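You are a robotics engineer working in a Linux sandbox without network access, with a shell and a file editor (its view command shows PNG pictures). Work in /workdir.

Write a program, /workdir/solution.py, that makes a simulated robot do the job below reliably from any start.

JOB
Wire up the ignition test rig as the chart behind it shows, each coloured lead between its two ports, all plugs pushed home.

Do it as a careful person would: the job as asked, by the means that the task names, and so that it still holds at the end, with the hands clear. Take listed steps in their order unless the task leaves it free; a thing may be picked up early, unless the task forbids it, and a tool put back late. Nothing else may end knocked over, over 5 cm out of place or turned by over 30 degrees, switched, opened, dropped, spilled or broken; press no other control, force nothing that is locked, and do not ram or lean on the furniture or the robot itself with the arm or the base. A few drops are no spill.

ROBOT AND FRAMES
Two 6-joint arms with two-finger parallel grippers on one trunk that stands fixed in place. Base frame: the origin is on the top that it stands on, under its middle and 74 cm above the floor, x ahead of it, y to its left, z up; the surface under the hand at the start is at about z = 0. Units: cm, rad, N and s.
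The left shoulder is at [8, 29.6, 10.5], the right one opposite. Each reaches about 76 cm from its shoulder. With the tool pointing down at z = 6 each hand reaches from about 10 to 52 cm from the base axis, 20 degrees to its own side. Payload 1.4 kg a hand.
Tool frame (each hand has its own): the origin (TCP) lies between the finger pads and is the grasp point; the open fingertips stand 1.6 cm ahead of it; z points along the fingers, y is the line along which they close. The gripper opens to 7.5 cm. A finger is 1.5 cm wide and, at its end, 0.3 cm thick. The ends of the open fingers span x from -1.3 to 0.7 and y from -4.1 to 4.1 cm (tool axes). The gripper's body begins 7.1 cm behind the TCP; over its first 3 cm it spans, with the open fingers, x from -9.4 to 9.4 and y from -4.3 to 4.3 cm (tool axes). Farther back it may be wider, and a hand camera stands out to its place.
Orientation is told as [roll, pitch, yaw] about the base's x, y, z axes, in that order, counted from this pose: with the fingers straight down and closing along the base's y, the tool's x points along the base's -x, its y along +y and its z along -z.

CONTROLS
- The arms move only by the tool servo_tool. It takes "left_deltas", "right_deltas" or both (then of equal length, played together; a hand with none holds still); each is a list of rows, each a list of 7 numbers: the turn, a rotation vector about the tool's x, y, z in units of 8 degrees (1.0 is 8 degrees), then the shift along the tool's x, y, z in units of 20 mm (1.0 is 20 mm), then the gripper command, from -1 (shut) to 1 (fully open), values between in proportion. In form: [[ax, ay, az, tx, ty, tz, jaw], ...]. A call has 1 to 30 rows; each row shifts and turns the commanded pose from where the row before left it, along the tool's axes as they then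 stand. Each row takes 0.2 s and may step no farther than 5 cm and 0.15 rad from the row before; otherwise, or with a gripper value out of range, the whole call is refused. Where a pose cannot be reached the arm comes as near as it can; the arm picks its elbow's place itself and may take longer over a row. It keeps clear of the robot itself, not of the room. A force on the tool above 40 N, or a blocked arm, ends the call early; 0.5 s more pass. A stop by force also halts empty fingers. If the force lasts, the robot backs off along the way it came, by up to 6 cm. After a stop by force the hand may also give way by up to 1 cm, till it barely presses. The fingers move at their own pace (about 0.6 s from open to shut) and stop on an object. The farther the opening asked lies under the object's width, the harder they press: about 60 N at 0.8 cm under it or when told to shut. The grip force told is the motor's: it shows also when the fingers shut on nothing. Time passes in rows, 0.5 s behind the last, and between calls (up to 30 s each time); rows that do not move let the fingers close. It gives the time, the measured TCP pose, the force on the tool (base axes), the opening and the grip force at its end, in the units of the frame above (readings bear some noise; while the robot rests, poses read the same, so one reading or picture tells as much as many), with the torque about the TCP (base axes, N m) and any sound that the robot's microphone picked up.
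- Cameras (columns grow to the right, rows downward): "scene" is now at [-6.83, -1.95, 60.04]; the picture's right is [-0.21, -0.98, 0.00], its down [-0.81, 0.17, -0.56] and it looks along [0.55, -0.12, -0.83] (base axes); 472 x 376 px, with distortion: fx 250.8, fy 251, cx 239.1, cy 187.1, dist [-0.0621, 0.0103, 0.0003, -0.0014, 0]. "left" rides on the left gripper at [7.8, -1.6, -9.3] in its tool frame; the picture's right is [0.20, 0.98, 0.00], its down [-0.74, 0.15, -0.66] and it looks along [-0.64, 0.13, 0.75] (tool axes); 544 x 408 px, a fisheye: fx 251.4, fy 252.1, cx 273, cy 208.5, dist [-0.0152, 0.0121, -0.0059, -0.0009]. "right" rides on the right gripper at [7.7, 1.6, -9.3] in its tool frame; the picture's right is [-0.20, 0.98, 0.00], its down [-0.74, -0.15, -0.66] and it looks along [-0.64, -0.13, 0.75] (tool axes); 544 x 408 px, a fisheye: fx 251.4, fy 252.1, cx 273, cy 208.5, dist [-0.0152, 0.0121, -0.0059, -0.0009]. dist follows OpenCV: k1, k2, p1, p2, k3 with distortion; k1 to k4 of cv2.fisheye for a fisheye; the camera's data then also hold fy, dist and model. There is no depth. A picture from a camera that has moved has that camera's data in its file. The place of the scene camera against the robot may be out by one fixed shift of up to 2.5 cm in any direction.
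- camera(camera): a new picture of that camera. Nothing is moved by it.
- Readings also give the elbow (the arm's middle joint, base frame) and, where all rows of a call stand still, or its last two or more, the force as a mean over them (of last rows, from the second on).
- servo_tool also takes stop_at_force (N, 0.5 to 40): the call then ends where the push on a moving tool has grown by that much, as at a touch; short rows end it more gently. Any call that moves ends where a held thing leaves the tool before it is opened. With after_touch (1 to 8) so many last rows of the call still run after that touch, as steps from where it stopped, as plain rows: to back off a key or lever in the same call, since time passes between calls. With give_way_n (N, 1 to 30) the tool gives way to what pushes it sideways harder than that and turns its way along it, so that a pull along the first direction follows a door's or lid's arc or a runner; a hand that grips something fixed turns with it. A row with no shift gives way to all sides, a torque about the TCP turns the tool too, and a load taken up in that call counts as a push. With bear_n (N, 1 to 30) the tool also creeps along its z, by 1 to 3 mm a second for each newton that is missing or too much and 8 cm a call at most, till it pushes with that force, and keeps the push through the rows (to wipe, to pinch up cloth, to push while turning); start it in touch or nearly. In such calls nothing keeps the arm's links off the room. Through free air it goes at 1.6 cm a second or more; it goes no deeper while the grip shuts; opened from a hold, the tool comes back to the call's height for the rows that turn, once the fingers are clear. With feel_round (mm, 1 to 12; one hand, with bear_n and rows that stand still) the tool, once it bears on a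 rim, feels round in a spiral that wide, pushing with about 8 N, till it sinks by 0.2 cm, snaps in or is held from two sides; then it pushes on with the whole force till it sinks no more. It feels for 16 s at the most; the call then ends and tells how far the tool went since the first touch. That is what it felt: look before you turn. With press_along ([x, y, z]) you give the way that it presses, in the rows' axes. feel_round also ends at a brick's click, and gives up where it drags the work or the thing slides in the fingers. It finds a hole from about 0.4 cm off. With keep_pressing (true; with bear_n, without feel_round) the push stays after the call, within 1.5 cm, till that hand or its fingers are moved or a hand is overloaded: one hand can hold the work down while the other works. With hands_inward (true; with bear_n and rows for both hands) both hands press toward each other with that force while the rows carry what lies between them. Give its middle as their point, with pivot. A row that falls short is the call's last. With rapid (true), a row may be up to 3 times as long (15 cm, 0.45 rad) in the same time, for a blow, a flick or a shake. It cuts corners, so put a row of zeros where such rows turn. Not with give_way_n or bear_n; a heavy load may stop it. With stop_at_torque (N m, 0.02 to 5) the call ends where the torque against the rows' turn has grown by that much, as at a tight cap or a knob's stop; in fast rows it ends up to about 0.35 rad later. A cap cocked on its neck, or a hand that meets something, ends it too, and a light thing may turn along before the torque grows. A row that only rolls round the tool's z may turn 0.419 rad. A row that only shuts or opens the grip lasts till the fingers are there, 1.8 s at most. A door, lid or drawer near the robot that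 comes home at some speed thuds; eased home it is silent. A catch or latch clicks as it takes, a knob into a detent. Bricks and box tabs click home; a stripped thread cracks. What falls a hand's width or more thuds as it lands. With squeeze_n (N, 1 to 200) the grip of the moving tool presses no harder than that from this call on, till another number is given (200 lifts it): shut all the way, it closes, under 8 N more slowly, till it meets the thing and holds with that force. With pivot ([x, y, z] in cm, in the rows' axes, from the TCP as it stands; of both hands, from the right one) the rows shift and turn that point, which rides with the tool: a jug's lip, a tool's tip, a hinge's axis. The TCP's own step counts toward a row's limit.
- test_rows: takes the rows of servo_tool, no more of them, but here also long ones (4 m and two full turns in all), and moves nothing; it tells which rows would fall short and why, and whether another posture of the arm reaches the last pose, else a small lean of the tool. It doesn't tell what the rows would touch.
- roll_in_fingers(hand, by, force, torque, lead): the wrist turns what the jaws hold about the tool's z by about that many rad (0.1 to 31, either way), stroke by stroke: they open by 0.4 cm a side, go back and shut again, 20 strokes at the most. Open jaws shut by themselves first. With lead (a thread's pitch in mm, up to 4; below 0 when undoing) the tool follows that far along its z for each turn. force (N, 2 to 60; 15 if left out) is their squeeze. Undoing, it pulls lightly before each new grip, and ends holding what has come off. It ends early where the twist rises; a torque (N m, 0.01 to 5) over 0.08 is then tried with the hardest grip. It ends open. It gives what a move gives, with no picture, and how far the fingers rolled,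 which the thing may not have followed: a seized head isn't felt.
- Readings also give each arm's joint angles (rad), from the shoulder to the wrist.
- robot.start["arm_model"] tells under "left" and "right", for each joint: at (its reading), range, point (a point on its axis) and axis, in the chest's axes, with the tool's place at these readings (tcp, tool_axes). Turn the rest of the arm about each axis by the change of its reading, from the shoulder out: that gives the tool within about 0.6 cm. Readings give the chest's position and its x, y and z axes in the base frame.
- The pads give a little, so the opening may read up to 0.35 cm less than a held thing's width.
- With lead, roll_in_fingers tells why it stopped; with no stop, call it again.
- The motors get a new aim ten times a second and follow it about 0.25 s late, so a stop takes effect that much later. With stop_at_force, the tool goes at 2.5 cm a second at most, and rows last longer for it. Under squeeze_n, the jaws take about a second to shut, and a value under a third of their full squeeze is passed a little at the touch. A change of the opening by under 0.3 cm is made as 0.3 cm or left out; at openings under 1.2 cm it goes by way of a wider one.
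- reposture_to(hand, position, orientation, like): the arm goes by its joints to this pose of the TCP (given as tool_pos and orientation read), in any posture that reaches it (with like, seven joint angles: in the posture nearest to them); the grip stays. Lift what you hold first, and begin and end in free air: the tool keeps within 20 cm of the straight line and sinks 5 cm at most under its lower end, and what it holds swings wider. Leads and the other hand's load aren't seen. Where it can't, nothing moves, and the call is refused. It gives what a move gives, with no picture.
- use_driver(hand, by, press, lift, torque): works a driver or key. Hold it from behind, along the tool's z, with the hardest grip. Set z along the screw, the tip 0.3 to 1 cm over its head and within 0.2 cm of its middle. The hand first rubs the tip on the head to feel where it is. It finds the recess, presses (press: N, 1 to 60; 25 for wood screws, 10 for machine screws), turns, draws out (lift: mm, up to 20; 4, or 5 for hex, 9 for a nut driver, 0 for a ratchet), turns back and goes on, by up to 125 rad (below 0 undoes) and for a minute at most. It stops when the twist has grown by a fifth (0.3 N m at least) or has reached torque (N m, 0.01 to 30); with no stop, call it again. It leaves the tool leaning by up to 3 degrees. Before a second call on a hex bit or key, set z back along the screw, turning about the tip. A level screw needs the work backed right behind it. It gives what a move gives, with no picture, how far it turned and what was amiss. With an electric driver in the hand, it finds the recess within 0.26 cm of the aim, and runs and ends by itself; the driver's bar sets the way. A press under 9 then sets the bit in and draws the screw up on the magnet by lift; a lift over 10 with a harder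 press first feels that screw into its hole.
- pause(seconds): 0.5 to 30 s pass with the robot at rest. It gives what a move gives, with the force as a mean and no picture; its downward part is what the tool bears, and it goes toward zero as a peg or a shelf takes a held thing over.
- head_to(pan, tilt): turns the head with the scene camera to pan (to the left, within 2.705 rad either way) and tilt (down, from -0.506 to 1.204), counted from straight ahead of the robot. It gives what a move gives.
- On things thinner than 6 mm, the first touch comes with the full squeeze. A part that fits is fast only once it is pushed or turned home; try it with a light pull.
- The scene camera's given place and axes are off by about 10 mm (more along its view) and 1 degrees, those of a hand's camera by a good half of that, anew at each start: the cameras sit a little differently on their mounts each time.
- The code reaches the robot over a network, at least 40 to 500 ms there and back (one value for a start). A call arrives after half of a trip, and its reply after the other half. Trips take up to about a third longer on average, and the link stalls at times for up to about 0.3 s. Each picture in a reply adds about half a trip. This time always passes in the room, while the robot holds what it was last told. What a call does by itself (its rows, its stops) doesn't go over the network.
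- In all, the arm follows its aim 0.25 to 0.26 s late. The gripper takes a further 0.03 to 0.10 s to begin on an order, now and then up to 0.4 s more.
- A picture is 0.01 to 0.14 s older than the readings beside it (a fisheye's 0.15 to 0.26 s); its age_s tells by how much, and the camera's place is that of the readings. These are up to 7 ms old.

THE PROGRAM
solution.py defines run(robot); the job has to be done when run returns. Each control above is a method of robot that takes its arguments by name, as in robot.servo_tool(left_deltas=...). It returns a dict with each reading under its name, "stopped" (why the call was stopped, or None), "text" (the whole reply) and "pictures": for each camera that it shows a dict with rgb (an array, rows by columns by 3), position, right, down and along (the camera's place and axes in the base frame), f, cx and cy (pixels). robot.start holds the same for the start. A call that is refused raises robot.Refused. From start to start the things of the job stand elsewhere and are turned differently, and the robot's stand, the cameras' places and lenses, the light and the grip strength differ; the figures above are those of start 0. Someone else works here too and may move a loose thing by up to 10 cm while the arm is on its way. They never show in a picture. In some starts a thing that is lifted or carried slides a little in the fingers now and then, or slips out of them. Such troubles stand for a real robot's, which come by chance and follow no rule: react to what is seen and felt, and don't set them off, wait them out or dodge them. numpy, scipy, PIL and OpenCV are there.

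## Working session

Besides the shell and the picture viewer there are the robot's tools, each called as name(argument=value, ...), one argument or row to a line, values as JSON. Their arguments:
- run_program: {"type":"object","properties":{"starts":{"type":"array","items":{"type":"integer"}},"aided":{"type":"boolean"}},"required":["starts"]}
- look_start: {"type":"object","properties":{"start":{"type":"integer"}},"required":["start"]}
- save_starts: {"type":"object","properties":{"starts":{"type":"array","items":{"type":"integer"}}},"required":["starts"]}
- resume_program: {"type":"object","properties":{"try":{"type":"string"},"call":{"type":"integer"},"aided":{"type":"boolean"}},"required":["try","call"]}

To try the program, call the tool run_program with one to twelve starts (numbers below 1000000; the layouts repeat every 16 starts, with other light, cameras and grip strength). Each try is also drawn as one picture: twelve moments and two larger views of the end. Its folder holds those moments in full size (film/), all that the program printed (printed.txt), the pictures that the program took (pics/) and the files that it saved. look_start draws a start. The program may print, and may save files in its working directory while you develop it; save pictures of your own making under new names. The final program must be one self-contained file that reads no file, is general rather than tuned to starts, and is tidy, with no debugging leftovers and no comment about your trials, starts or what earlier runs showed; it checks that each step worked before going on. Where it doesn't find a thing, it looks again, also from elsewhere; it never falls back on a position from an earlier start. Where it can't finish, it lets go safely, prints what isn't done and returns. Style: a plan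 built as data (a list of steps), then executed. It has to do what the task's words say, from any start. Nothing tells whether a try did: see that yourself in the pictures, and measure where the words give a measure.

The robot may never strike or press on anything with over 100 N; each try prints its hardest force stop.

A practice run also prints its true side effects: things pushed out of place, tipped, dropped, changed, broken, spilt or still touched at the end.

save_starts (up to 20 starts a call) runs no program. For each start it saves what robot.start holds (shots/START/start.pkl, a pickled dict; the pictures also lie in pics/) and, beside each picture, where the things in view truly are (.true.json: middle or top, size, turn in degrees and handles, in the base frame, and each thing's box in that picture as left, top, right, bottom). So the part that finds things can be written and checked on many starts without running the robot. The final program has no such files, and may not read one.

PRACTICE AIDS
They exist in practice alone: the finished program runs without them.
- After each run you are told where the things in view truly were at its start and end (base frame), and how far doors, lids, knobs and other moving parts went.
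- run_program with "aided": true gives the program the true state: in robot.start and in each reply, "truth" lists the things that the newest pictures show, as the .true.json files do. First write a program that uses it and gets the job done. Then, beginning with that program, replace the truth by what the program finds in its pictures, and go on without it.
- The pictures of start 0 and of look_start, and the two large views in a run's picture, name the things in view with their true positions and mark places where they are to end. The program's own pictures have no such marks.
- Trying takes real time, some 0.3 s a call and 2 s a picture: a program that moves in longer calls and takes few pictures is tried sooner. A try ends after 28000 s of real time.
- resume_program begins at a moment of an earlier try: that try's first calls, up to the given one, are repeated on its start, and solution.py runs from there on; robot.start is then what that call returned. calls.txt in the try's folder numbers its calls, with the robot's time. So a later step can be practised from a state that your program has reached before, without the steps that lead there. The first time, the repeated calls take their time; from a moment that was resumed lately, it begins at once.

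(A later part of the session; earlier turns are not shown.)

View /workdir/view/r.png

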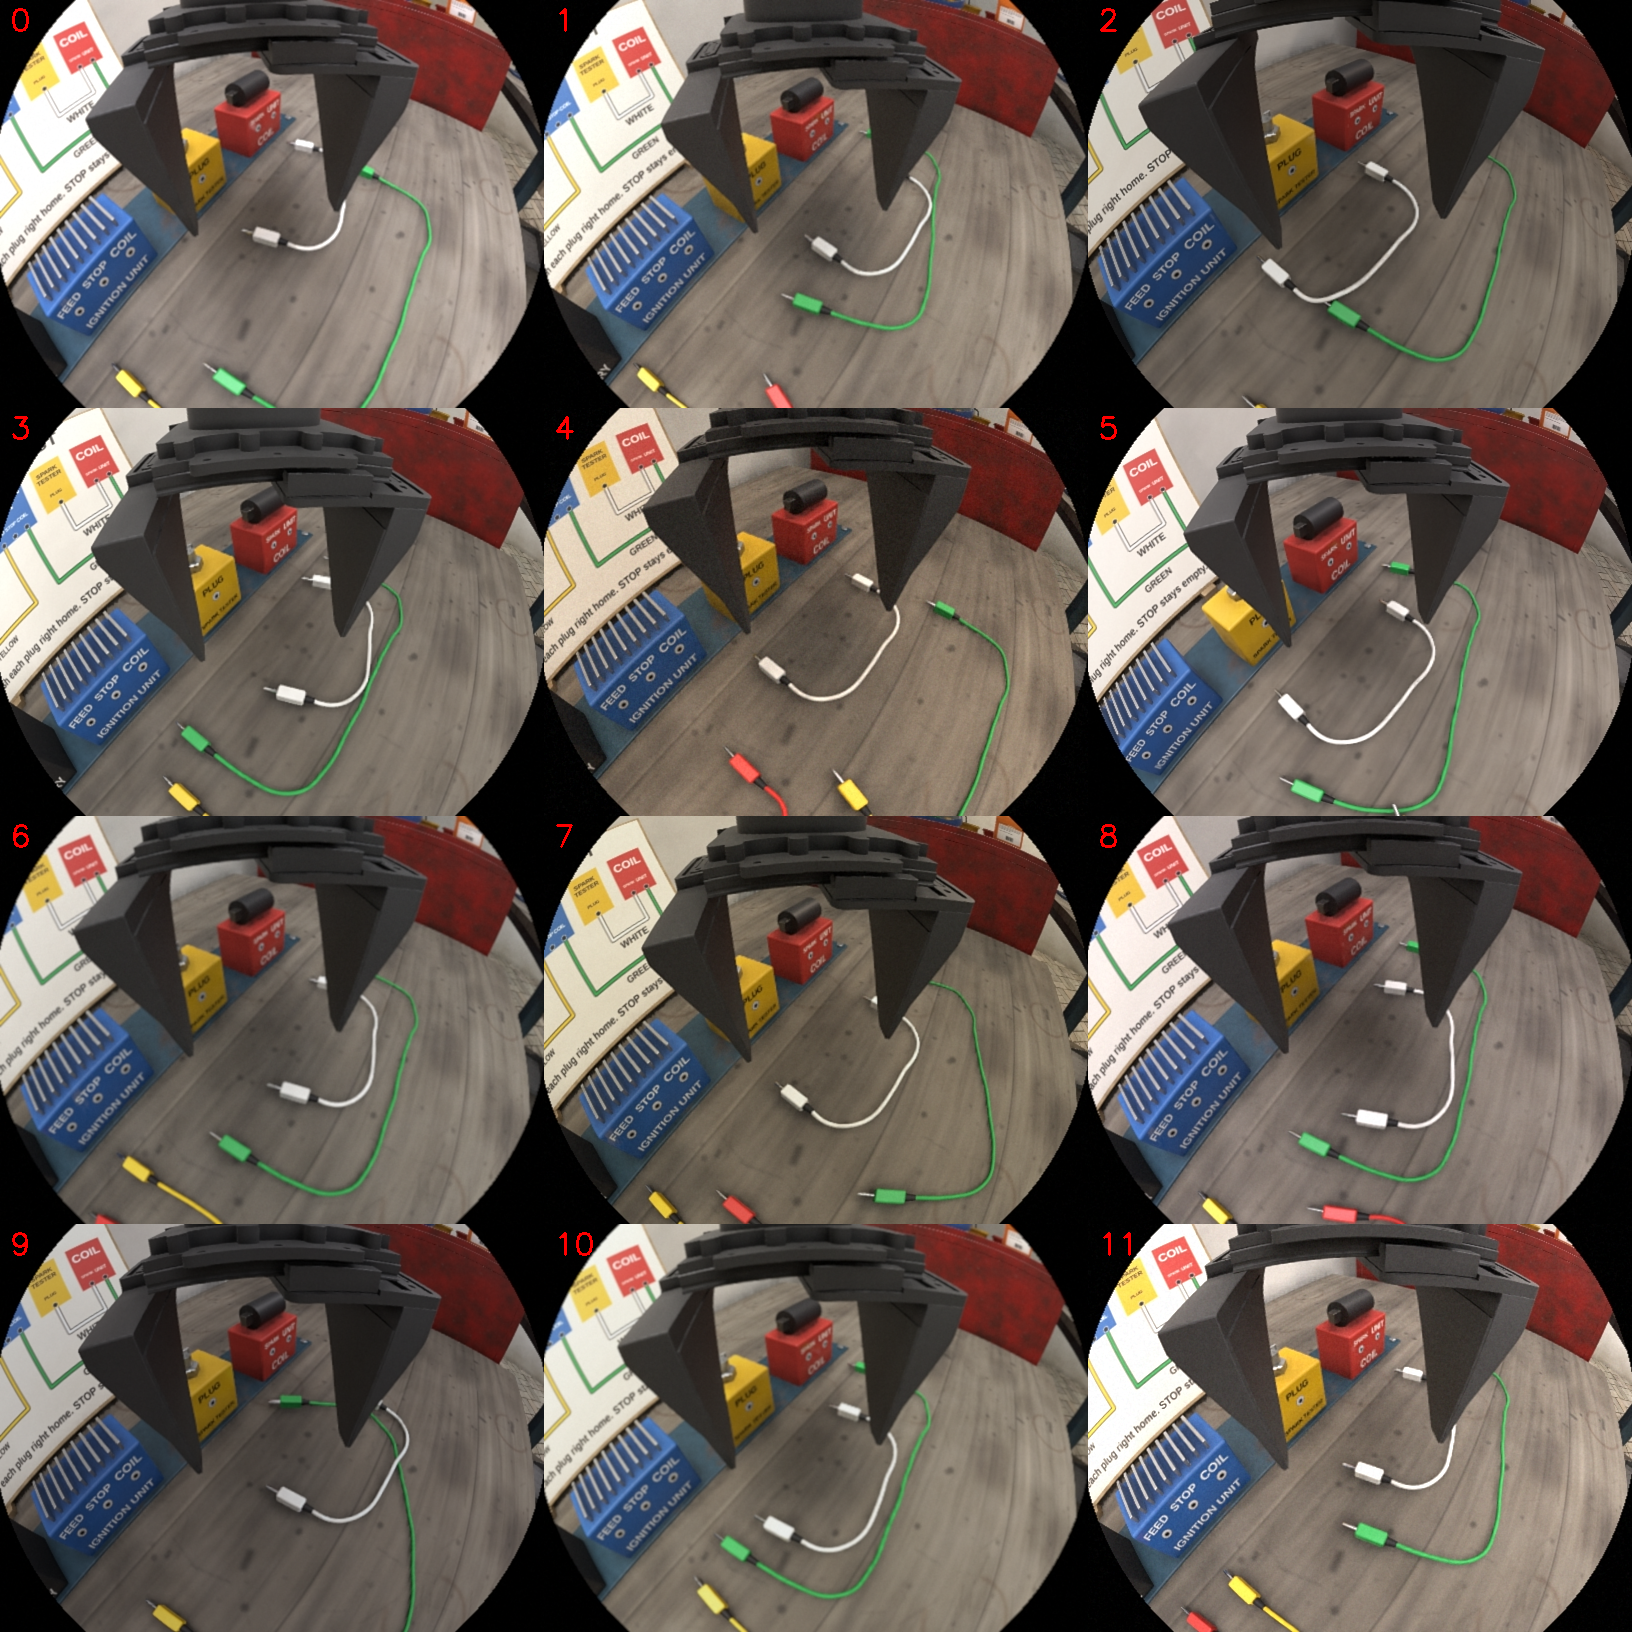

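```bash
mkdir -p /workdir/dev; cd /workdir; cat > dev/explib.py <<'EOF'
import pickle, time, numpy as np, cv2
from scipy.spatial.transform import Rotation as Rot
R0=np.diag([-1.,1,-1])
def rpy2R(o): return Rot.from_euler('xyz',o).as_matrix()@R0
def R2rpy(R): return Rot.from_matrix(R@R0).as_euler('xyz')
class Log:
    def __init__(s,robot):
        s.r=robot; s.log=[('start',{},robot.start)]; s.last=robot.start; s.start=robot.start; s.Refused=robot.Refused
    def __getattr__(s,name):
        def f(**kw):
            rep=getattr(s.r,name)(**kw); s.log.append((name,kw,rep))
            if 'right_tool_pos' in rep: s.last=rep
            return rep
        return f
    def save(s):
        pickle.dump(s.log,open('log.pkl','wb'))
def pose(rep,h='right'): return np.array(rep[h+'_tool_pos'],float),rpy2R(rep[h+'_orientation'])
def rows_between(p0,Ra,p1,Rb,jaw,step=2.0,turn=0.12,n=None):
    rv=Rot.from_matrix(Ra.T@Rb).as_rotvec()
    n=n or max(1,int(np.ceil(max(np.linalg.norm(p1-p0)/step,np.linalg.norm(rv)/turn))))
    rows=[];R=Ra
    for i in range(n):
        d=R.T@(p1-p0)/n
        rows.append([*map(float,rv/n/np.radians(8)),*map(float,d/2),float(jaw)])
        R=R@Rot.from_rotvec(rv/n).as_matrix()
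    return rows
def show(tag,rep,h='right'):
    print(tag,rep.get('clock'),rep[h+'_tool_pos'],rep[h+'_orientation'],'F',rep[h+'_wrist_force'],'op',rep[h+'_opening'],rep[h+'_grip_force'],rep['stopped'],list(rep.get('pictures',{}) or {}))
EOF
cat > dev/e1.py <<'EOF'
def run(robot):
    r=Log(robot)
    try:
        p,R=pose(r.last)
        def go(p1,rpy,jaw=1,**kw):
            nonlocal p,R
            p1=np.array(p1,float);R1=rpy2R(rpy)
            rows=rows_between(p,R,p1,R1,jaw,step=3)
            rep=r.servo_tool(right_deltas=rows,**kw)
            p,R=p1,R1
            show(f'go {p1} {np.round(rpy,3)}',rep)
            return rep
        rep=go([39.8,-29.8,18],[0,0,0]); print(rep['text']); print({k:v for k,v in rep.items() if k not in('pictures','text')})
        t=time.time(); rep=r.camera(camera='right'); print(time.time()-t); print(rep['text']); print({k:v for k,v in rep.items() if k not in('pictures','text')})
        y=np.radians(45)
        u=np.array([1,-1,0])/2**.5; n=np.array([1,1,0])/2**.5
        for s,d,z in [(62,14,14),(50,14,14),(38,14,14),(24,14,14),(10,14,14),(10,15,7),(24,15,7),(38,15,7),(52,15,7),(62,15,7)]:
            go(u*s+n*d+[0,0,z],[0,0,y])
            show('pause',r.pause(seconds=0.5))
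            r.camera(camera='right')
        r.camera(camera='scene')
        go([39.8,-29.8,18],[0,0,y])
        print(r.test_rows(right_deltas=[[0,0,0,1,0,0,1]])['text'])
        print(r.head_to(pan=-0.5,tilt=1.0)['text'])
    finally:
        r.save()
EOF
cat dev/explib.py dev/e1.py > solution.py
```

```text
(no output)
```

run_program(
  starts=[0],
  aided=true,
)

```text
start 0: the program ran to its end; ended at 36 s after 36 calls; force stops 2, the hardest at 67 N; side effects: white lead is still touched; picture: runs/002_start0/film.png
truly, at the start (base frame, cm): red lead middle [15.0, -10.8, 0.4]; red plug middle [15.6, -1.2, 0.6], turned -58.0 degrees; red plug middle [24.1, -12.9, 0.7], turned -45.0 degrees; yellow lead middle [16.1, -11.9, 0.4]; yellow plug middle [12.3, 4.7, 0.6], turned -45.0 degrees; yellow plug middle [32.7, -15.4, 0.6], turned -46.0 degrees; green lead middle [35.4, -41.3, 0.2]; green plug middle [32.3, -24.5, 0.6], turned -47.0 degrees; green plug middle [51.9, -45.8, 0.6], turned -47.0 degrees; white lead middle [48.7, -40.1, 0.3]; white plug middle [45.3, -30.7, 0.6], turned -33.0 degrees; white plug middle [58.7, -39.5, 0.6], turned -33.0 degrees
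truly, at the end (base frame, cm): red lead middle [15.0, -10.8, 0.4]; red plug middle [15.6, -1.2, 0.6], turned -58.0 degrees; red plug middle [24.1, -12.9, 0.7], turned -45.0 degrees; yellow lead middle [16.1, -11.9, 0.4]; yellow plug middle [12.3, 4.7, 0.6], turned -45.0 degrees; yellow plug middle [32.7, -15.4, 0.6], turned -46.0 degrees; green lead middle [35.4, -41.3, 0.2]; green plug middle [32.3, -24.5, 0.6], turned -47.0 degrees; white lead middle [48.1, -42.6, 0.2]; white plug middle [45.2, -36.5, 1.0], turned -55.0 degrees; white plug middle [58.5, -39.5, 0.6], turned -33.0 degrees
, 1.8, 1.3] op 7.49 0.1 None []
go [17.67766953  3.53553391  7.        ] [0.    0.    0.785] 17.6 [40.15, -12.8, 8.7] [0.032, -0.026, 0.112] F [2.2, -3.1, 24.5] op 7.49 0.1 None []
pause 18.9 [40.14, -12.8, 8.68] [0.032, -0.025, 0.112] F [0.1, -4.7, 25.0] op 7.49 0.1 None []
go [27.57716447 -6.36396103  7.        ] [0.    0.    0.785] 21.0 [40.36, -13.73, 8.14] [0.398, 0.017, 0.072] F [0.2, 1.4, 1.5] op 7.49 0.1 stopped in row 5 (right hand): the force on the tool passed its limit at 51 N (the readings are from after the stop); the commanded pose is now the measured one []
pause 22.2 [40.37, -13.78, 8.13] [0.393, 0.017, 0.073] F [1.1, 1.4, 0.1] op 7.49 0.1 None []
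go [ 37.4766594  -16.26345597   7.        ] [0.    0.    0.785] 24.3 [41.5, -27.28, 3.19] [0.367, 0.012, 0.077] F [-4.3, 1.0, 0.3] op 7.49 0.2 None []
pause 25.6 [41.51, -27.33, 3.18] [0.365, 0.012, 0.077] F [-3.2, -0.1, -0.7] op 7.49 0.1 None []
go [ 47.37615434 -26.1629509    7.        ] [0.    0.    0.785] 27.8 [41.72, -33.33, 3.23] [0.723, 0.091, -0.056] F [1.2, 18.9, 24.3] op 7.26 0.0 None []
pause 29.1 [41.73, -33.32, 3.23] [0.724, 0.091, -0.057] F [3.1, 19.1, 23.1] op 7.26 0.1 None []
go [ 54.44722215 -33.23401872   7.        ] [0.    0.    0.785] 30.9 [42.0, -35.38, 3.98] [0.825, 0.204, -0.166] F [-6.7, 5.9, 4.5] op 6.99 0.0 stopped in row 4 (right hand): the force on the tool passed its limit at 67 N (the readings are from after the stop); the commanded pose is now the measured one []
pause 32.2 [42.01, -35.42, 3.96] [0.822, 0.201, -0.162] F [-3.7, 4.3, 2.8] op 6.99 0.0 None []
go [ 39.8 -29.8  18. ] [0.    0.    0.785] 34.4 [42.1, -35.34, 4.05] [0.825, 0.204, -0.167] F [-4.3, 3.7, 6.2] op 7.45 0.1 None []
every row is in reach
clock: 36.1
left_tool_pos: [29.94, 24.28, 13.8]
left_orientation: [0.0, 0.003, -0.001]
left_wrist_force: [0.0, 0.4, 0.3]
left_torque: [0.04, -0.03, 0.0]
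left_opening: 7.49
left_grip_force: 0.0
left_joint angles: [0.199, 0.066, 0.0, 1.707, 1.372, 1.569, 0.197]
left_elbow: [9.71, 29.29, 36.81]
right_tool_pos: [42.1, -35.34, 4.05]
right_orientation: [0.825, 0.204, -0.167]
right_wrist_force: [-4.5, 3.8, 5.2]
right_torque: [-0.51, -0.82, -0.1]
right_opening: 7.45
right_grip_force: 0.1
right_joint angles: [-0.428, 0.929, 0.0, 1.098, 1.564, 0.831, -0.347]
right_elbow: [27.12, -39.59, 26.31]
chest position: [-0.0, -0.01, 10.5]
chest axes: [[1.0, 0.0, 0.0001], [0.0, 1.0, -0.0001], [-0.0001, 0.0001, 1.0]]
head pan, tilt: [-0.499, 1.002]
stops so far: 2, the hardest at 67 N
```

```bash
cd /workdir; ls runs/002_start0 runs/002_start0/pics; cut -c1-400 runs/002_start0/printed.txt | head -80; cat runs/002_start0/calls.txt | cut -c1-300 | head -20
```

```text
runs/002_start0:
calls.txt
film
film.png
log.pkl
pics
printed.txt
solution.py

runs/002_start0/pics:
000_left.json
000_left.png
000_right.json
000_right.png
000_scene.json
000_scene.png
002_right.json
002_right.png
005_right.json
005_right.png
009_right.json
009_right.png
012_right.json
012_right.png
016_right.json
016_right.png
019_right.json
019_right.png
023_right.json
023_right.png
026_right.json
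026_right.png
030_right.json
030_right.png
033_right.json
033_right.png
037_right.json
037_right.png
038_scene.json
038_scene.png
go [ 39.8 -29.8  18. ] [0 0 0] 1.1 [39.77, -29.8, 15.46] [0.004, -0.003, -0.002] F [-4.6, -0.1, -1.7] op 7.49 0.0 None []
clock: 1.1
left_tool_pos: [29.94, 24.28, 13.8]
left_orientation: [0.0, 0.003, -0.001]
left_wrist_force: [-0.8, -0.1, -0.9]
left_torque: [-0.02, -0.01, 0.0]
left_opening: 7.49
left_grip_force: 0.1
left_joint angles: [0.199, 0.066, 0.0, 1.707, 1.372, 1.569, 0.197]
left_elbow: [9.68, 29.31, 36.78]
right_tool_pos: [39.77, -29.8, 15.46]
right_orientation: [0.004, -0.003, -0.002]
right_wrist_force: [-4.6, -0.1, -1.7]
right_torque: [0.02, -0.04, 0.02]
right_opening: 7.49
right_grip_force: 0.0
right_joint angles: [0.003, 0.447, 0.0, 1.159, 1.532, 1.567, 0.005]
right_elbow: [19.4, -29.89, 34.28]
right hand out of reach, approached as far as the arm can: row 2 (row 2: joint 4 at its end (1 is at the shoulder); short by 2.6 cm and 0.0 rad)
right joints allow a turn about the tool's z of: [2.094, -2.094]
chest position: [-0.0, -0.01, 10.5]
chest axes: [[1.0, 0.0, 0.0], [0.0, 1.0, 0.0], [0.0, 0.0, 1.0]]
head pan, tilt: [-0.209, 0.974]
{'stopped': None, 'clock': 1.1, 'left_tool_pos': [29.94, 24.28, 13.8], 'left_orientation': [0.0, 0.003, -0.001], 'left_wrist_force': [-0.8, -0.1, -0.9], 'left_torque': [-0.02, -0.01, 0.0], 'left_opening': 7.49, 'left_grip_force': 0.1, 'left_joint angles': [0.199, 0.066, 0.0, 1.707, 1.372, 1.569, 0.197], 'left_elbow': [9.68, 29.31, 36.78], 'right_tool_pos': [39.77, -29.8, 15.46], 'right_orientation
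0.9811856746673584
taken
{'stopped': None, 'taken': '', 'truth': [{'name': 'red lead', 'centre': [15.0, -10.8, 0.4], 'corners': [[11.0, -5.6, 0.2], [18.3, -16.2, 0.7], [22.4, -14.5, 0.8], [13.6, -2.4, 0.6]], 'top_z': 0.8}, {'name': 'red plug', 'centre': [15.6, -1.2, 0.6], 'size': [1.2, 1.2, 5.0], 'yaw': -58.0, 'tilt': 90, 'foot_top_z': [0.0, 1.2]}, {'name': 'red plug', 'centre': [24.1, -12.9, 0.7], 'size': [1.2, 1.2, 5.0]
go [ 53.74011537 -33.9411255   14.        ] [0.    0.    0.785] 2.6 [41.68, -30.28, 14.62] [0.002, -0.01, 0.107] F [-4.0, -0.1, -2.2] op 7.49 0.1 None []
pause 4.1 [41.68, -30.29, 14.62] [0.002, -0.01, 0.107] F [-3.4, -0.1, -1.1] op 7.49 0.0 None []
go [ 45.254834   -25.45584412  14.        ] [0.    0.    0.785] 6.3 [40.18, -18.46, 14.59] [0.005, -0.016, 0.112] F [-5.3, -1.7, -2.2] op 7.49 0.1 None []
pause 7.6 [40.23, -18.47, 14.62] [0.005, -0.016, 0.112] F [-2.6, -0.2, -1.5] op 7.49 0.1 None []
go [ 36.76955262 -16.97056275  14.        ] [0.    0.    0.785] 8.9 [40.23, -18.47, 14.62] [0.005, -0.016, 0.112] F [-3.4, -1.2, -1.3] op 7.49 0.2 None []
pause 10.2 [40.23, -18.49, 14.63] [0.005, -0.016, 0.112] F [-1.2, -0.9, -2.4] op 7.49 0.1 None []
go [26.87005769 -7.07106781 14.        ] [0.    0.    0.785] 11.8 [39.86, -15.89, 14.55] [0.007, -0.025, 0.115] F [-3.0, -1.2, -1.6] op 7.49 0.1 None []
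pause 13.1 [39.87, -15.89, 14.55] [0.007, -0.025, 0.115] F [-2.9, -1.1, -1.1] op 7.49 0.1 None []
go [16.97056275  2.82842712 14.        ] [0.    0.    0.785] 14.6 [39.51, -13.07, 14.27] [0.004, -0.031, 0.115] F [5.0, 1.6, 2.6] op 7.49 0.0 None []
pause 15.9 [39.49, -13.05, 14.25] [0.004, -0.031, 0.115] F [2.4, 1.8, 1.3] op 7.49 0.1 None []
go [17.67766953  3.53553391  7.        ] [0.    0.    0.785] 17.6 [40.15, -12.8, 8.7] [0.032, -0.026, 0.112] F [2.2, -3.1, 24.5] op 7.49 0.1 None []
pause 18.9 [40.14, -12.8, 8.68] [0.032, -0.025, 0.112] F [0.1, -4.7, 25.0] op 7.49 0.1 None []
go [27.57716447 -6.36396103  7.        ] [0.    0.    0.785] 21.0 [40.36, -13.73, 8.14] [0.398, 0.017, 0.072] F [0.2, 1.4, 1.5] op 7.49 0.1 stopped in row 5 (right hand): the force on the tool passed its limit at 51 N (the readings are from after the stop); the commanded pose is now the measured one []
pause 22.2 [40.37, -13.78, 8.13] [0.393, 0.017, 0.073] F [1.1, 1.4, 0.1] op 7.49 0.1 None []
go [ 37.4766594  -16.26345597   7.        ] [0.    0.    0.785] 24.3 [41.5, -27.28, 3.19] [0.367, 0.012, 0.077] F [-4.3, 1.0, 0.3] op 7.49 0.2 None []
pause 25.6 [41.51, -27.33, 3.18] [0.365, 0.012, 0.077] F [-3.2, -0.1, -0.7] op 7.49 0.1 None []
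go [ 47.37615434 -26.1629509    7.        ] [0.    0.    0.785] 27.8 [41.72, -33.33, 3.23] [0.723, 0.091, -0.056] F [1.2, 18.9, 24.3] op 7.26 0.0 None []
pause 29.1 [41.73, -33.32, 3.23] [0.724, 0.091, -0.057] F [3.1, 19.1, 23.1] op 7.26 0.1 None []
go [ 54.44722215 -33.23401872   7.        ] [0.    0.    0.785] 30.9 [42.0, -35.38, 3.98] [0.825, 0.204, -0.166] F [-6.7, 5.9, 4.5] op 6.99 0.0 stopped in row 4 (right hand): the force on the tool passed its limit at 67 N (the readings are from after the stop); the commanded pose is now the measured one []
pause 32.2 [42.01, -35.42, 3.96] [0.822, 0.201, -0.162] F [-3.7, 4.3, 2.8] op 6.99 0.0 None []
go [ 39.8 -29.8  18. ] [0.    0.    0.785] 34.4 [42.1, -35.34, 4.05] [0.825, 0.204, -0.167] F [-4.3, 3.7, 6.2] op 7.45 0.1 None []
every row is in reach
clock: 36.1
left_tool_pos: [29.94, 24.28, 13.8]
left_orientation: [0.0, 0.003, -0.001]
left_wrist_force: [0.0, 0.4, 0.3]
left_torque: [0.04, -0.03, 0.0]
left_opening: 7.49
left_grip_force: 0.0
left_joint angles: [0.199, 0.066, 0.0, 1.707, 1.372, 1.569, 0.197]
left_elbow: [9.71, 29.29, 36.81]
right_tool_pos: [42.1, -35.34, 4.05]
right_orientation: [0.825, 0.204, -0.167]
right_wrist_force: [-4.5, 3.8, 5.2]
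right_torque: [-0.51, -0.82, -0.1]
right_opening: 7.45
right_grip_force: 0.1
right_joint angles: [-0.428, 0.929, 0.0, 1.098, 1.564, 0.831, -0.347]
right_elbow: [27.12, -39.59, 26.31]
chest position: [-0.0, -0.01, 10.5]
chest axes: [[1.0, 0.0, 0.0001], [0.0, 1.0, -0.0001], [-0.0001, 0.0001, 1.0]]
head pan, tilt: [-0.499, 1.002]
stops so far: 2, the hardest at 67 N
1 1.1 s servo_tool
2 1.3 s camera
3 2.6 s servo_tool
4 4.1 s pause
5 4.3 s camera
6 6.3 s servo_tool
7 7.6 s pause
8 7.9 s camera
9 8.9 s servo_tool
10 10.2 s pause
11 10.4 s camera
12 11.8 s servo_tool
13 13.1 s pause
14 13.3 s camera
15 14.6 s servo_tool
16 15.9 s pause
17 16.1 s camera
18 17.6 s servo_tool
19 18.9 s pause
20 19.2 s camera
```

View /workdir/runs/002_start0/film.png

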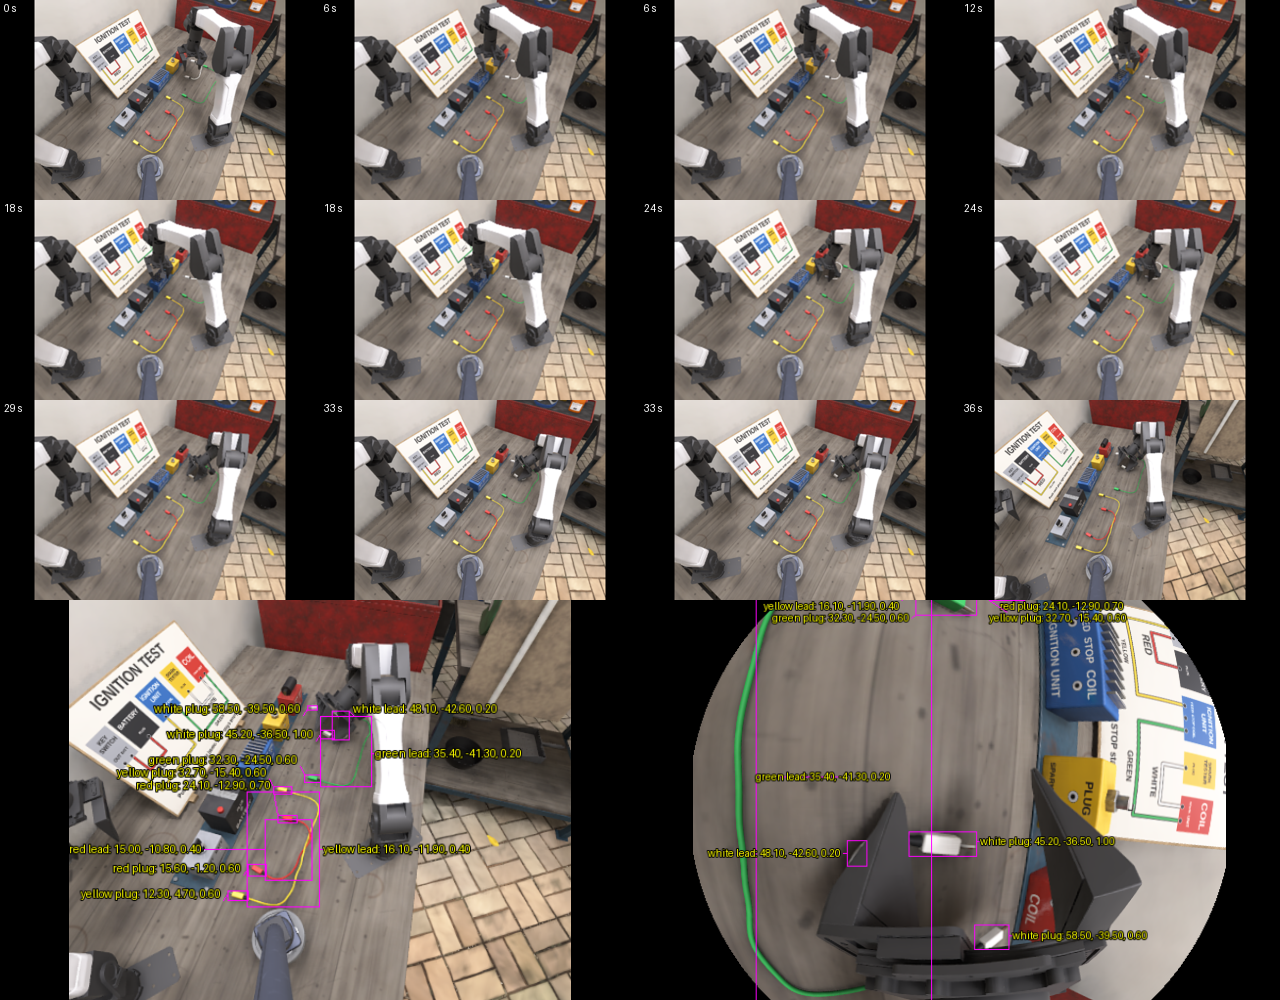

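```bash
cd /workdir; cat >> dev/explib.py <<'EOF'
class Kin:
    def __init__(s,start,hand='right'):
        m=start['arm_model'][hand]; k=[0,1,3,4,5,6]
        s.at=np.array(m['at'])[k]; s.rng=np.array(m['range'])[k]; s.pt=np.array(m['point'])[k]+start['chest position']
        s.ax=np.array(m['axis'])[k]; s.ax/=np.linalg.norm(s.ax,axis=1)[:,None]
        s.tcp=np.array(m['tcp'])+start['chest position']; s.R=Rot.from_matrix(np.array(m['tool_axes']).T).as_matrix()
    def fk(s,q):
        R=np.eye(3);t=np.zeros(3);A=[];P=[]
        for i in range(6):
            A.append(R@s.ax[i]);P.append(R@s.pt[i]+t)
            Ri=cv2.Rodrigues(s.ax[i]*(q[i]-s.at[i]))[0]
            t=R@(s.pt[i]-Ri@s.pt[i])+t;R=R@Ri
        p=R@s.tcp+t
        A=np.array(A);J=np.vstack([np.cross(A,p-np.array(P)).T,A.T])
        return p,R@s.R,J
    def ik(s,p,R,q=None):
        q=s.at.copy() if q is None else np.array(q,float)
        for _ in range(60):
            pp,RR,J=s.fk(q)
            e=np.r_[p-pp,20*cv2.Rodrigues(R@RR.T)[0].ravel()]
            if np.linalg.norm(e)<1e-3: break
            J=J*np.array([1,1,1,20,20,20])[:,None]
            dq=np.linalg.solve(J.T@J+0.5*np.eye(6),J.T@e)
            q=q+dq*min(1,0.4/np.abs(dq).max())
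        return q,np.linalg.norm(e),min((q-s.rng[:,0]).min(),(s.rng[:,1]-q).min())
def q6(rep,h='right'): return np.array(rep[h+'_joint angles'])[[0,1,3,4,5,6]]
EOF
cat > dev/t1.py <<'EOF'
from explib import *
L=pickle.load(open('../runs/002_start0/log.pkl','rb'))
K=Kin(L[0][2])
for n,kw,rep in L:
    if n in('pause',):
        p,R,_=K.fk(q6(rep)); print(np.round(p-rep['right_tool_pos'],2),np.round(R2rpy(R)-rep['right_orientation'],3))
u=np.array([1,-1,0])/2**.5; n=np.array([1,1,0])/2**.5
for pitch in (0,-15,-30):
  print('pitch',pitch)
  for d in (3,10,16):
   for z in (1,4,10,15):
    o=[]
    for s in (3,10,20,30,40,50,60,70,76):
        q,e,m=K.ik(u*s+n*d+[0,0,z],rpy2R([0,np.radians(pitch),np.pi/4]))
        o.append(f'{m:5.2f}' if e<0.01 else '  xx ')
    print(d,z,' '.join(o))
print(K.ik(u*10+n*16+[0,0,4],rpy2R([0,np.radians(-20),np.pi/4])))
print(K.ik(u*65+n*16+[0,0,4],rpy2R([0,np.radians(-20),np.pi/4])))
EOF
cd dev; python3 t1.py; grep -n "text" ../runs/002_start0/printed.txt | head -0; python3 - <<'EOF'
import pickle
L=pickle.load(open('/workdir/runs/002_start0/log.pkl','rb'))
print({k:v for k,v in L[1][2].items() if k not in('text','truth')})
print(L[2][2].keys(), L[2][2]['pictures'].keys())
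EOF
```

```text
[ 0.02  0.   -0.02] [ 0.001  0.001 -0.001]
[ 0.04 -0.04  0.04] [ 0.    -0.002 -0.   ]
[ 0.04 -0.02  0.03] [ 0.    -0.002 -0.   ]
[-0.   -0.01 -0.01] [-0.001  0.001 -0.   ]
[-0.03  0.01  0.02] [0.001 0.    0.002]
[-0.   -0.04  0.05] [ 0. -0. -0.]
[-0.02 -0.02  0.03] [-0. -0. -0.]
[0.04 0.02 0.02] [-0.001 -0.001 -0.   ]
[ 0.01 -0.02 -0.02] [-0.    -0.001 -0.   ]
[-0.01 -0.01  0.02] [ 0.001  0.001 -0.002]
pitch 0
3 1  0.64  0.68  0.69  0.70  0.68  0.62  0.47  0.09   xx 
3 4  0.52  0.56  0.56  0.56  0.56  0.51  0.36   xx    xx 
3 10  0.29  0.32  0.32  0.32  0.32  0.28  0.13   xx    xx 
3 15  0.09  0.12  0.12  0.12  0.12  0.08 -0.11   xx    xx 
10 1  0.55  0.61  0.65  0.65  0.62  0.52  0.33   xx    xx 
10 4  0.44  0.50  0.54  0.54  0.51  0.42  0.22   xx    xx 
10 10  0.22  0.27  0.30  0.30  0.28  0.19 -0.06   xx    xx 
10 15  0.01  0.07  0.10  0.10  0.08 -0.02   xx    xx    xx 
16 1  0.43  0.51  0.57  0.57  0.52  0.40  0.08   xx    xx 
16 4  0.33  0.41  0.46  0.46  0.41  0.29   xx    xx    xx 
16 10  0.09  0.18  0.23  0.23  0.19  0.04   xx    xx    xx 
16 15 -0.18 -0.04  0.03  0.03 -0.03 -0.28   xx    xx    xx 
pitch -15
3 1  0.84  0.74  0.57  0.56  0.72  0.82  0.66  0.36   xx 
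3 4  0.71  0.75  0.66  0.65  0.75  0.70  0.55  0.24   xx 
3 10  0.48  0.50  0.50  0.50  0.50  0.46  0.32   xx    xx 
3 15  0.28  0.30  0.31  0.31  0.31  0.26  0.11   xx    xx 
10 1  0.82  0.89  0.81  0.81  0.89  0.79  0.61  0.16   xx 
10 4  0.71  0.77  0.81  0.81  0.77  0.68  0.50   xx    xx 
10 10  0.47  0.53  0.56  0.56  0.53  0.45  0.26   xx    xx 
10 15  0.27  0.33  0.36  0.36  0.33  0.25  0.01   xx    xx 
16 1  0.76  0.84  0.90  0.90  0.85  0.73  0.51   xx    xx 
16 4  0.65  0.73  0.78  0.79  0.74  0.62  0.40   xx    xx 
16 10  0.43  0.50  0.55  0.55  0.51  0.39  0.11   xx    xx 
16 15  0.22  0.30  0.35  0.35  0.31  0.18   xx    xx    xx 
pitch -30
3 1  0.77  0.55  0.36  0.35  0.53  0.85  0.83  0.56   xx 
3 4  0.85  0.64  0.46  0.45  0.62  0.88  0.72  0.45   xx 
3 10  0.65  0.68  0.69  0.68  0.68  0.63  0.50  0.19   xx 
3 15  0.45  0.48  0.50  0.50  0.48  0.43  0.30   xx    xx 
10 1  0.93  0.73  0.56  0.55  0.71  1.00  0.86  0.54   xx 
10 4  0.97  0.81  0.64  0.64  0.79  0.94  0.75  0.42   xx 
10 10  0.73  0.79  0.83  0.83  0.79  0.70  0.53  0.04   xx 
10 15  0.53  0.59  0.63  0.63  0.59  0.50  0.32   xx    xx 
16 1  1.09  0.93  0.77  0.76  0.91  1.05  0.84  0.42   xx 
16 4  0.97  1.00  0.85  0.84  0.98  0.94  0.73  0.20   xx 
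16 10  0.74  0.82  0.87  0.88  0.83  0.71  0.50   xx    xx 
16 15  0.55  0.62  0.67  0.68  0.63  0.52  0.27   xx    xx 
(array([1.24254527, 0.25895745, 1.86895092, 0.69814397, 1.72242828,
       0.43294497]), np.float64(3.809983580207389e-06), np.float64(0.8377460327464028))
(array([-0.11391462,  0.97285227,  0.71968436,  1.22645008,  1.29980852,
       -0.8688129 ]), np.float64(0.000909333955982466), np.float64(0.30943991898870893))
{'stopped': None, 'clock': 1.1, 'left_tool_pos': [29.94, 24.28, 13.8], 'left_orientation': [0.0, 0.003, -0.001], 'left_wrist_force': [-0.8, -0.1, -0.9], 'left_torque': [-0.02, -0.01, 0.0], 'left_opening': 7.49, 'left_grip_force': 0.1, 'left_joint angles': [0.199, 0.066, 0.0, 1.707, 1.372, 1.569, 0.197], 'left_elbow': [9.68, 29.31, 36.78], 'right_tool_pos': [39.77, -29.8, 15.46], 'right_orientation': [0.004, -0.003, -0.002], 'right_wrist_force': [-4.6, -0.1, -1.7], 'right_torque': [0.02, -0.04, 0.02], 'right_opening': 7.49, 'right_grip_force': 0.0, 'right_joint angles': [0.003, 0.447, 0.0, 1.159, 1.532, 1.567, 0.005], 'right_elbow': [19.4, -29.89, 34.28], 'right hand out of reach, approached as far as the arm can': 'row 2 (row 2: joint 4 at its end (1 is at the shoulder); short by 2.6 cm and 0.0 rad)', "right joints allow a turn about the tool's z of": [2.094, -2.094], 'chest position': [-0.0, -0.01, 10.5], 'chest axes': [[1.0, 0.0, 0.0], [0.0, 1.0, 0.0], [0.0, 0.0, 1.0]], 'head pan, tilt': [-0.209, 0.974], 'pictures': {}}
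dict_keys(['stopped', 'text', 'taken', 'truth', 'pictures']) dict_keys(['right'])
```

```bash
cd /workdir; cat >> dev/explib.py <<'EOF'
U=np.array([1,-1,0])/2**.5; N=np.array([1,1,0])/2**.5; Z=np.array([0,0,1.])
def sdz(s,d,z): return U*s+N*d+Z*z
def tosdz(p): return np.array([U@p,N@p,p[2]])
def ori(tilt,yaw=45,roll=0): return rpy2R(np.radians([roll,-tilt,yaw]))
class Arm:
    def __init__(s,r):
        s.r=r; s.K=Kin(r.start) if 'arm_model' in r.start else None; s.p,s.R=pose(r.last); s.jaw=1
    def go(s,p1,R1=None,jaw=None,step=3,hold=0,n=None,tag='',**kw):
        p1=np.array(p1,float); R1=s.R if R1 is None else R1
        if jaw is not None: s.jaw=jaw
        rows=rows_between(s.p,s.R,p1,R1,s.jaw,step=step,n=n)+[[0,0,0,0,0,0,s.jaw]]*hold
        rep=s.r.servo_tool(right_deltas=rows,**kw)
        s.p,s.R=p1,R1
        pm,Rm=pose(rep)
        extra={k:v for k,v in rep.items() if not (k.startswith(('left_','right_','chest','head','right joints')) or k in('text','pictures','clock','truth')) and v is not None}
        print(f"{tag} t={rep['clock']} cmd",tosdz(p1).round(2),'err',tosdz(pm-p1).round(2),np.degrees(tosdz(Rot.from_matrix(Rm@R1.T).as_rotvec())).round(1),'F',tosdz(np.array(rep['right_wrist_force'])).round(1),'op',rep['right_opening'],rep['right_grip_force'],extra)
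        if 'commanded pose is now' in rep['text'] or 'out of reach' in rep['text']: s.p,s.R=pm,Rm
        return rep
EOF
cat > dev/e2.py <<'EOF'
def run(robot):
    r=Log(robot); a=Arm(r)
    try:
        r.camera(camera='right')
        a.go(sdz(49,7,13),ori(20),hold=2)
        r.camera(camera='right');r.camera(camera='scene');r.camera(camera='left')
        for s,d,z in [(66,10,12),(52,10,12),(38,10,12),(24,10,12),(10,10,12),(8,15,5),(14,15,5),(23,15,5),(30,15,5),(37,15,5),(43,15,5),(50,15,5),(56,15,5),(62,15,5),(67,15,5)]:
            a.go(sdz(s,d,z),ori(20),hold=2)
            r.camera(camera='right')
        for s,d,z in [(62,14,9),(50,14,9),(37,14,9),(23,14,9),(11,14,9)]:
            a.go(sdz(s,d,z),ori(0),hold=2)
            r.camera(camera='right')
        a.go(sdz(11,12,9),ori(20),hold=2)
        for j in (0.5,0,-0.5,-0.68,-1):
            a.go(a.p,jaw=j,hold=4); r.camera(camera='right')
        r.head_to(pan=0,tilt=1.2); r.camera(camera='scene')
        a.go(a.p,jaw=1,hold=4); r.camera(camera='scene');r.camera(camera='left')
    finally:
        r.save()
EOF
cat dev/explib.py dev/e2.py > solution.py
```

```text
(no output)
```

run_program(
  starts=[0],
  aided=true,
)

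```text
start 0: the program ran to its end; ended at 69 s after 61 calls; force stops 0; side effects: none; picture: runs/003_start0/film.png
truly, at the start (base frame, cm): red lead middle [15.0, -10.8, 0.4]; red plug middle [15.6, -1.2, 0.6], turned -58.0 degrees; red plug middle [24.1, -12.9, 0.7], turned -45.0 degrees; yellow lead middle [16.1, -11.9, 0.4]; yellow plug middle [12.3, 4.7, 0.6], turned -45.0 degrees; yellow plug middle [32.7, -15.4, 0.6], turned -46.0 degrees; green lead middle [35.4, -41.3, 0.2]; green plug middle [32.3, -24.5, 0.6], turned -47.0 degrees; green plug middle [51.9, -45.8, 0.6], turned -47.0 degrees; white lead middle [48.7, -40.1, 0.3]; white plug middle [45.3, -30.7, 0.6], turned -33.0 degrees; white plug middle [58.7, -39.5, 0.6], turned -33.0 degrees
truly, at the end (base frame, cm): red lead middle [15.0, -10.8, 0.4]; red plug middle [15.6, -1.2, 0.6], turned -58.0 degrees; red plug middle [24.1, -12.9, 0.7], turned -45.0 degrees; yellow lead middle [16.1, -11.9, 0.4]; yellow plug middle [12.3, 4.7, 0.6], turned -45.0 degrees; yellow plug middle [32.7, -15.4, 0.6], turned -46.0 degrees; green lead middle [35.4, -41.3, 0.2]; green plug middle [32.3, -24.5, 0.6], turned -47.0 degrees; white lead middle [48.7, -40.1, 0.3]; white plug middle [45.3, -30.7, 0.6], turned -33.0 degrees; white plug middle [58.7, -39.5, 0.6], turned -33.0 degrees
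  0.2] F [-1.1  1.   1.6] op 7.49 0.1 {}
 t=16.9 cmd [10. 10. 12.] err [-0.04 -0.05  0.  ] [-0.1 -0.   0.1] F [ 2.  -1.4 -1.4] op 7.49 0.0 {}
 t=19.1 cmd [ 8. 15.  5.] err [ 0.15  0.05 -0.03] [-0.1 -0.2 -0.3] F [ 0.6 -1.2  0.9] op 7.49 0.0 {}
 t=21.0 cmd [14. 15.  5.] err [ 0.09 -0.12 -0.05] [-0.2 -0.3 -0.2] F [-1.8  4.3  0.5] op 7.49 0.0 {}
 t=23.4 cmd [23. 15.  5.] err [ 0.04 -0.03 -0.02] [-0.3 -0.2 -0.3] F [-0.5  1.3  0.3] op 7.49 0.1 {}
 t=25.5 cmd [30. 15.  5.] err [-0.01  0.01  0.06] [-0.  -0.2 -0.3] F [-0.1 -2.2  0. ] op 7.49 0.0 {}
 t=27.6 cmd [37. 15.  5.] err [-0.04 -0.   -0.06] [-0.  -0.3 -0.3] F [-0.4 -2.1 -1.1] op 7.49 0.0 {}
 t=29.6 cmd [43. 15.  5.] err [-0.11  0.09 -0.13] [-0.1 -0.3 -0.3] F [-1.1 -2.8 -0.7] op 7.49 0.1 {}
 t=31.8 cmd [50. 15.  5.] err [-0.06  0.03 -0.06] [-0.1 -0.3 -0.3] F [-1.4 -2.4 -0.8] op 7.49 0.0 {}
 t=33.8 cmd [56. 15.  5.] err [-0.1   0.06 -0.06] [-0.1 -0.3 -0.3] F [-2.8 -2.3 -0.9] op 7.49 0.0 {}
 t=36.0 cmd [62. 15.  5.] err [-0.09 -0.01 -0.04] [-0.1 -0.3 -0.3] F [-3.5 -2.2  0.3] op 7.49 0.2 {}
 t=37.9 cmd [67. 15.  5.] err [-0.02  0.   -0.07] [-0.1 -0.4 -0.2] F [-3.9 -2.3  0.1] op 7.49 0.0 {}
 t=39.3 cmd [62. 14.  9.] err [ 3.96  0.72 -3.35] [16.4 -0.4  0. ] F [-3.5 -2.7 -0.4] op 7.49 0.1 {'right hand out of reach, approached as far as the arm can': 'row 1 (row 1: joint 4 at its end (1 is at the shoulder); short by 0.9 cm and 0.052 rad)'}
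 t=42.0 cmd [50. 14.  9.] err [-0.01  0.04 -0.18] [0.1 0.3 0.2] F [1.6 2.5 0.7] op 7.49 0.1 {}
 t=44.5 cmd [37. 14.  9.] err [-0.17  0.16 -0.07] [-0.1  0.6  0.2] F [0.8 3.3 0.8] op 7.49 0.0 {}
 t=47.1 cmd [23. 14.  9.] err [-0.11 -0.02  0.24] [-0.   0.5  0.2] F [ 0.1 -1.8 -0.5] op 7.49 0.1 {}
 t=49.7 cmd [11. 14.  9.] err [-0.18 -0.01  0.17] [0.1 0.5 0.2] F [ 1.5 -3.7 -0.5] op 7.49 0.1 {}
 t=51.9 cmd [11. 12.  9.] err [-0.11 -0.01  0.12] [-0.3  0.3  0. ] F [-2.5  4.   1.8] op 7.49 0.0 {}
 t=53.8 cmd [11. 12.  9.] err [-0.1  -0.01  0.15] [-0.3  0.3  0. ] F [-0.6  0.1  0.5] op 5.59 0.1 {}
 t=56.2 cmd [11. 12.  9.] err [-0.1  -0.01  0.15] [-0.3  0.3  0. ] F [-0.4 -0.4 -0.5] op 3.8 0.1 {}
 t=58.6 cmd [11. 12.  9.] err [-0.1  -0.01  0.15] [-0.3  0.3  0. ] F [-0.4 -0.8 -1. ] op 1.9 0.0 {}
 t=60.9 cmd [11. 12.  9.] err [-0.1  -0.01  0.16] [-0.3  0.3  0. ] F [ 0.1 -0.9 -0.2] op 1.22 0.1 {}
 t=63.3 cmd [11. 12.  9.] err [-0.09 -0.    0.16] [-0.3  0.3  0. ] F [ 0.2  0.4 -0.1] op 0.0 45.6 {}
 t=67.6 cmd [11. 12.  9.] err [-0.08  0.01  0.16] [-0.3  0.3 -0.2] F [-1.1 -0.8 -0.1] op 7.49 0.1 {}
```

```bash
cd /workdir; cat > dev/sheet.py <<'EOF'
import sys,pickle,numpy as np,cv2
def pics(run,cam='right'):
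    L=pickle.load(open(f'/workdir/runs/{run}/log.pkl','rb')); out=[]; last=L[0][2]
    for i,(n,kw,rep) in enumerate(L):
        if 'right_tool_pos' in rep: last=rep
        if cam in (rep.get('pictures') or {}): out.append((i,rep['pictures'][cam],last,rep.get('truth')))
    return out
def sheet(ims,cols,name,labels=None):
    ims=[np.ascontiguousarray(i) for i in ims]
    if labels is not None:
        for im,l in zip(ims,labels): cv2.putText(im,str(l),(4,18),0,0.6,(255,0,255),2)
    while len(ims)%cols: ims.append(np.zeros_like(ims[0]))
    cv2.imwrite('/workdir/view/'+name,np.vstack([np.hstack(ims[i:i+cols]) for i in range(0,len(ims),cols)])[:,:,::-1])
if __name__=='__main__':
    P=pics(sys.argv[1],sys.argv[5] if len(sys.argv)>5 else 'right')[int(sys.argv[2]):int(sys.argv[3])]
    sheet([p['rgb'][::-1,::-1] if p['model']=='fisheye' else p['rgb'] for _,p,_,_ in P],int(sys.argv[4]),'s.png',[p[0] for p in P])
EOF
python3 dev/sheet.py 003_start0 2 14 3; cp view/s.png view/s1.png;  python3 dev/sheet.py 003_start0 14 28 3; head -8 runs/003_start0/printed.txt
```

```text
 t=3.0 cmd [49.  7. 13.] err [-0.02 -0.15 -0.07] [-0.3  0.2 -0.4] F [1.6 1.9 1.7] op 7.49 0.1 {}
 t=6.5 cmd [66. 10. 12.] err [-0.1  -0.11 -0.19] [-0.1 -0.2 -0.3] F [3.3 2.9 0.8] op 7.49 0.0 {}
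 t=9.2 cmd [52. 10. 12.] err [-0.02 -0.15  0.  ] [-0.1  0.1  0.1] F [2.7 1.7 1.9] op 7.49 0.1 {}
 t=11.8 cmd [38. 10. 12.] err [-0.05 -0.11 -0.06] [-0.2  0.1  0.1] F [1.4 2.7 1.7] op 7.49 0.0 {}
 t=14.4 cmd [24. 10. 12.] err [ 0.08  0.02 -0.05] [-0.2 -0.   0.2] F [-1.1  1.   1.6] op 7.49 0.1 {}
 t=16.9 cmd [10. 10. 12.] err [-0.04 -0.05  0.  ] [-0.1 -0.   0.1] F [ 2.  -1.4 -1.4] op 7.49 0.0 {}
 t=19.1 cmd [ 8. 15.  5.] err [ 0.15  0.05 -0.03] [-0.1 -0.2 -0.3] F [ 0.6 -1.2  0.9] op 7.49 0.0 {}
 t=21.0 cmd [14. 15.  5.] err [ 0.09 -0.12 -0.05] [-0.2 -0.3 -0.2] F [-1.8  4.3  0.5] op 7.49 0.0 {}
```

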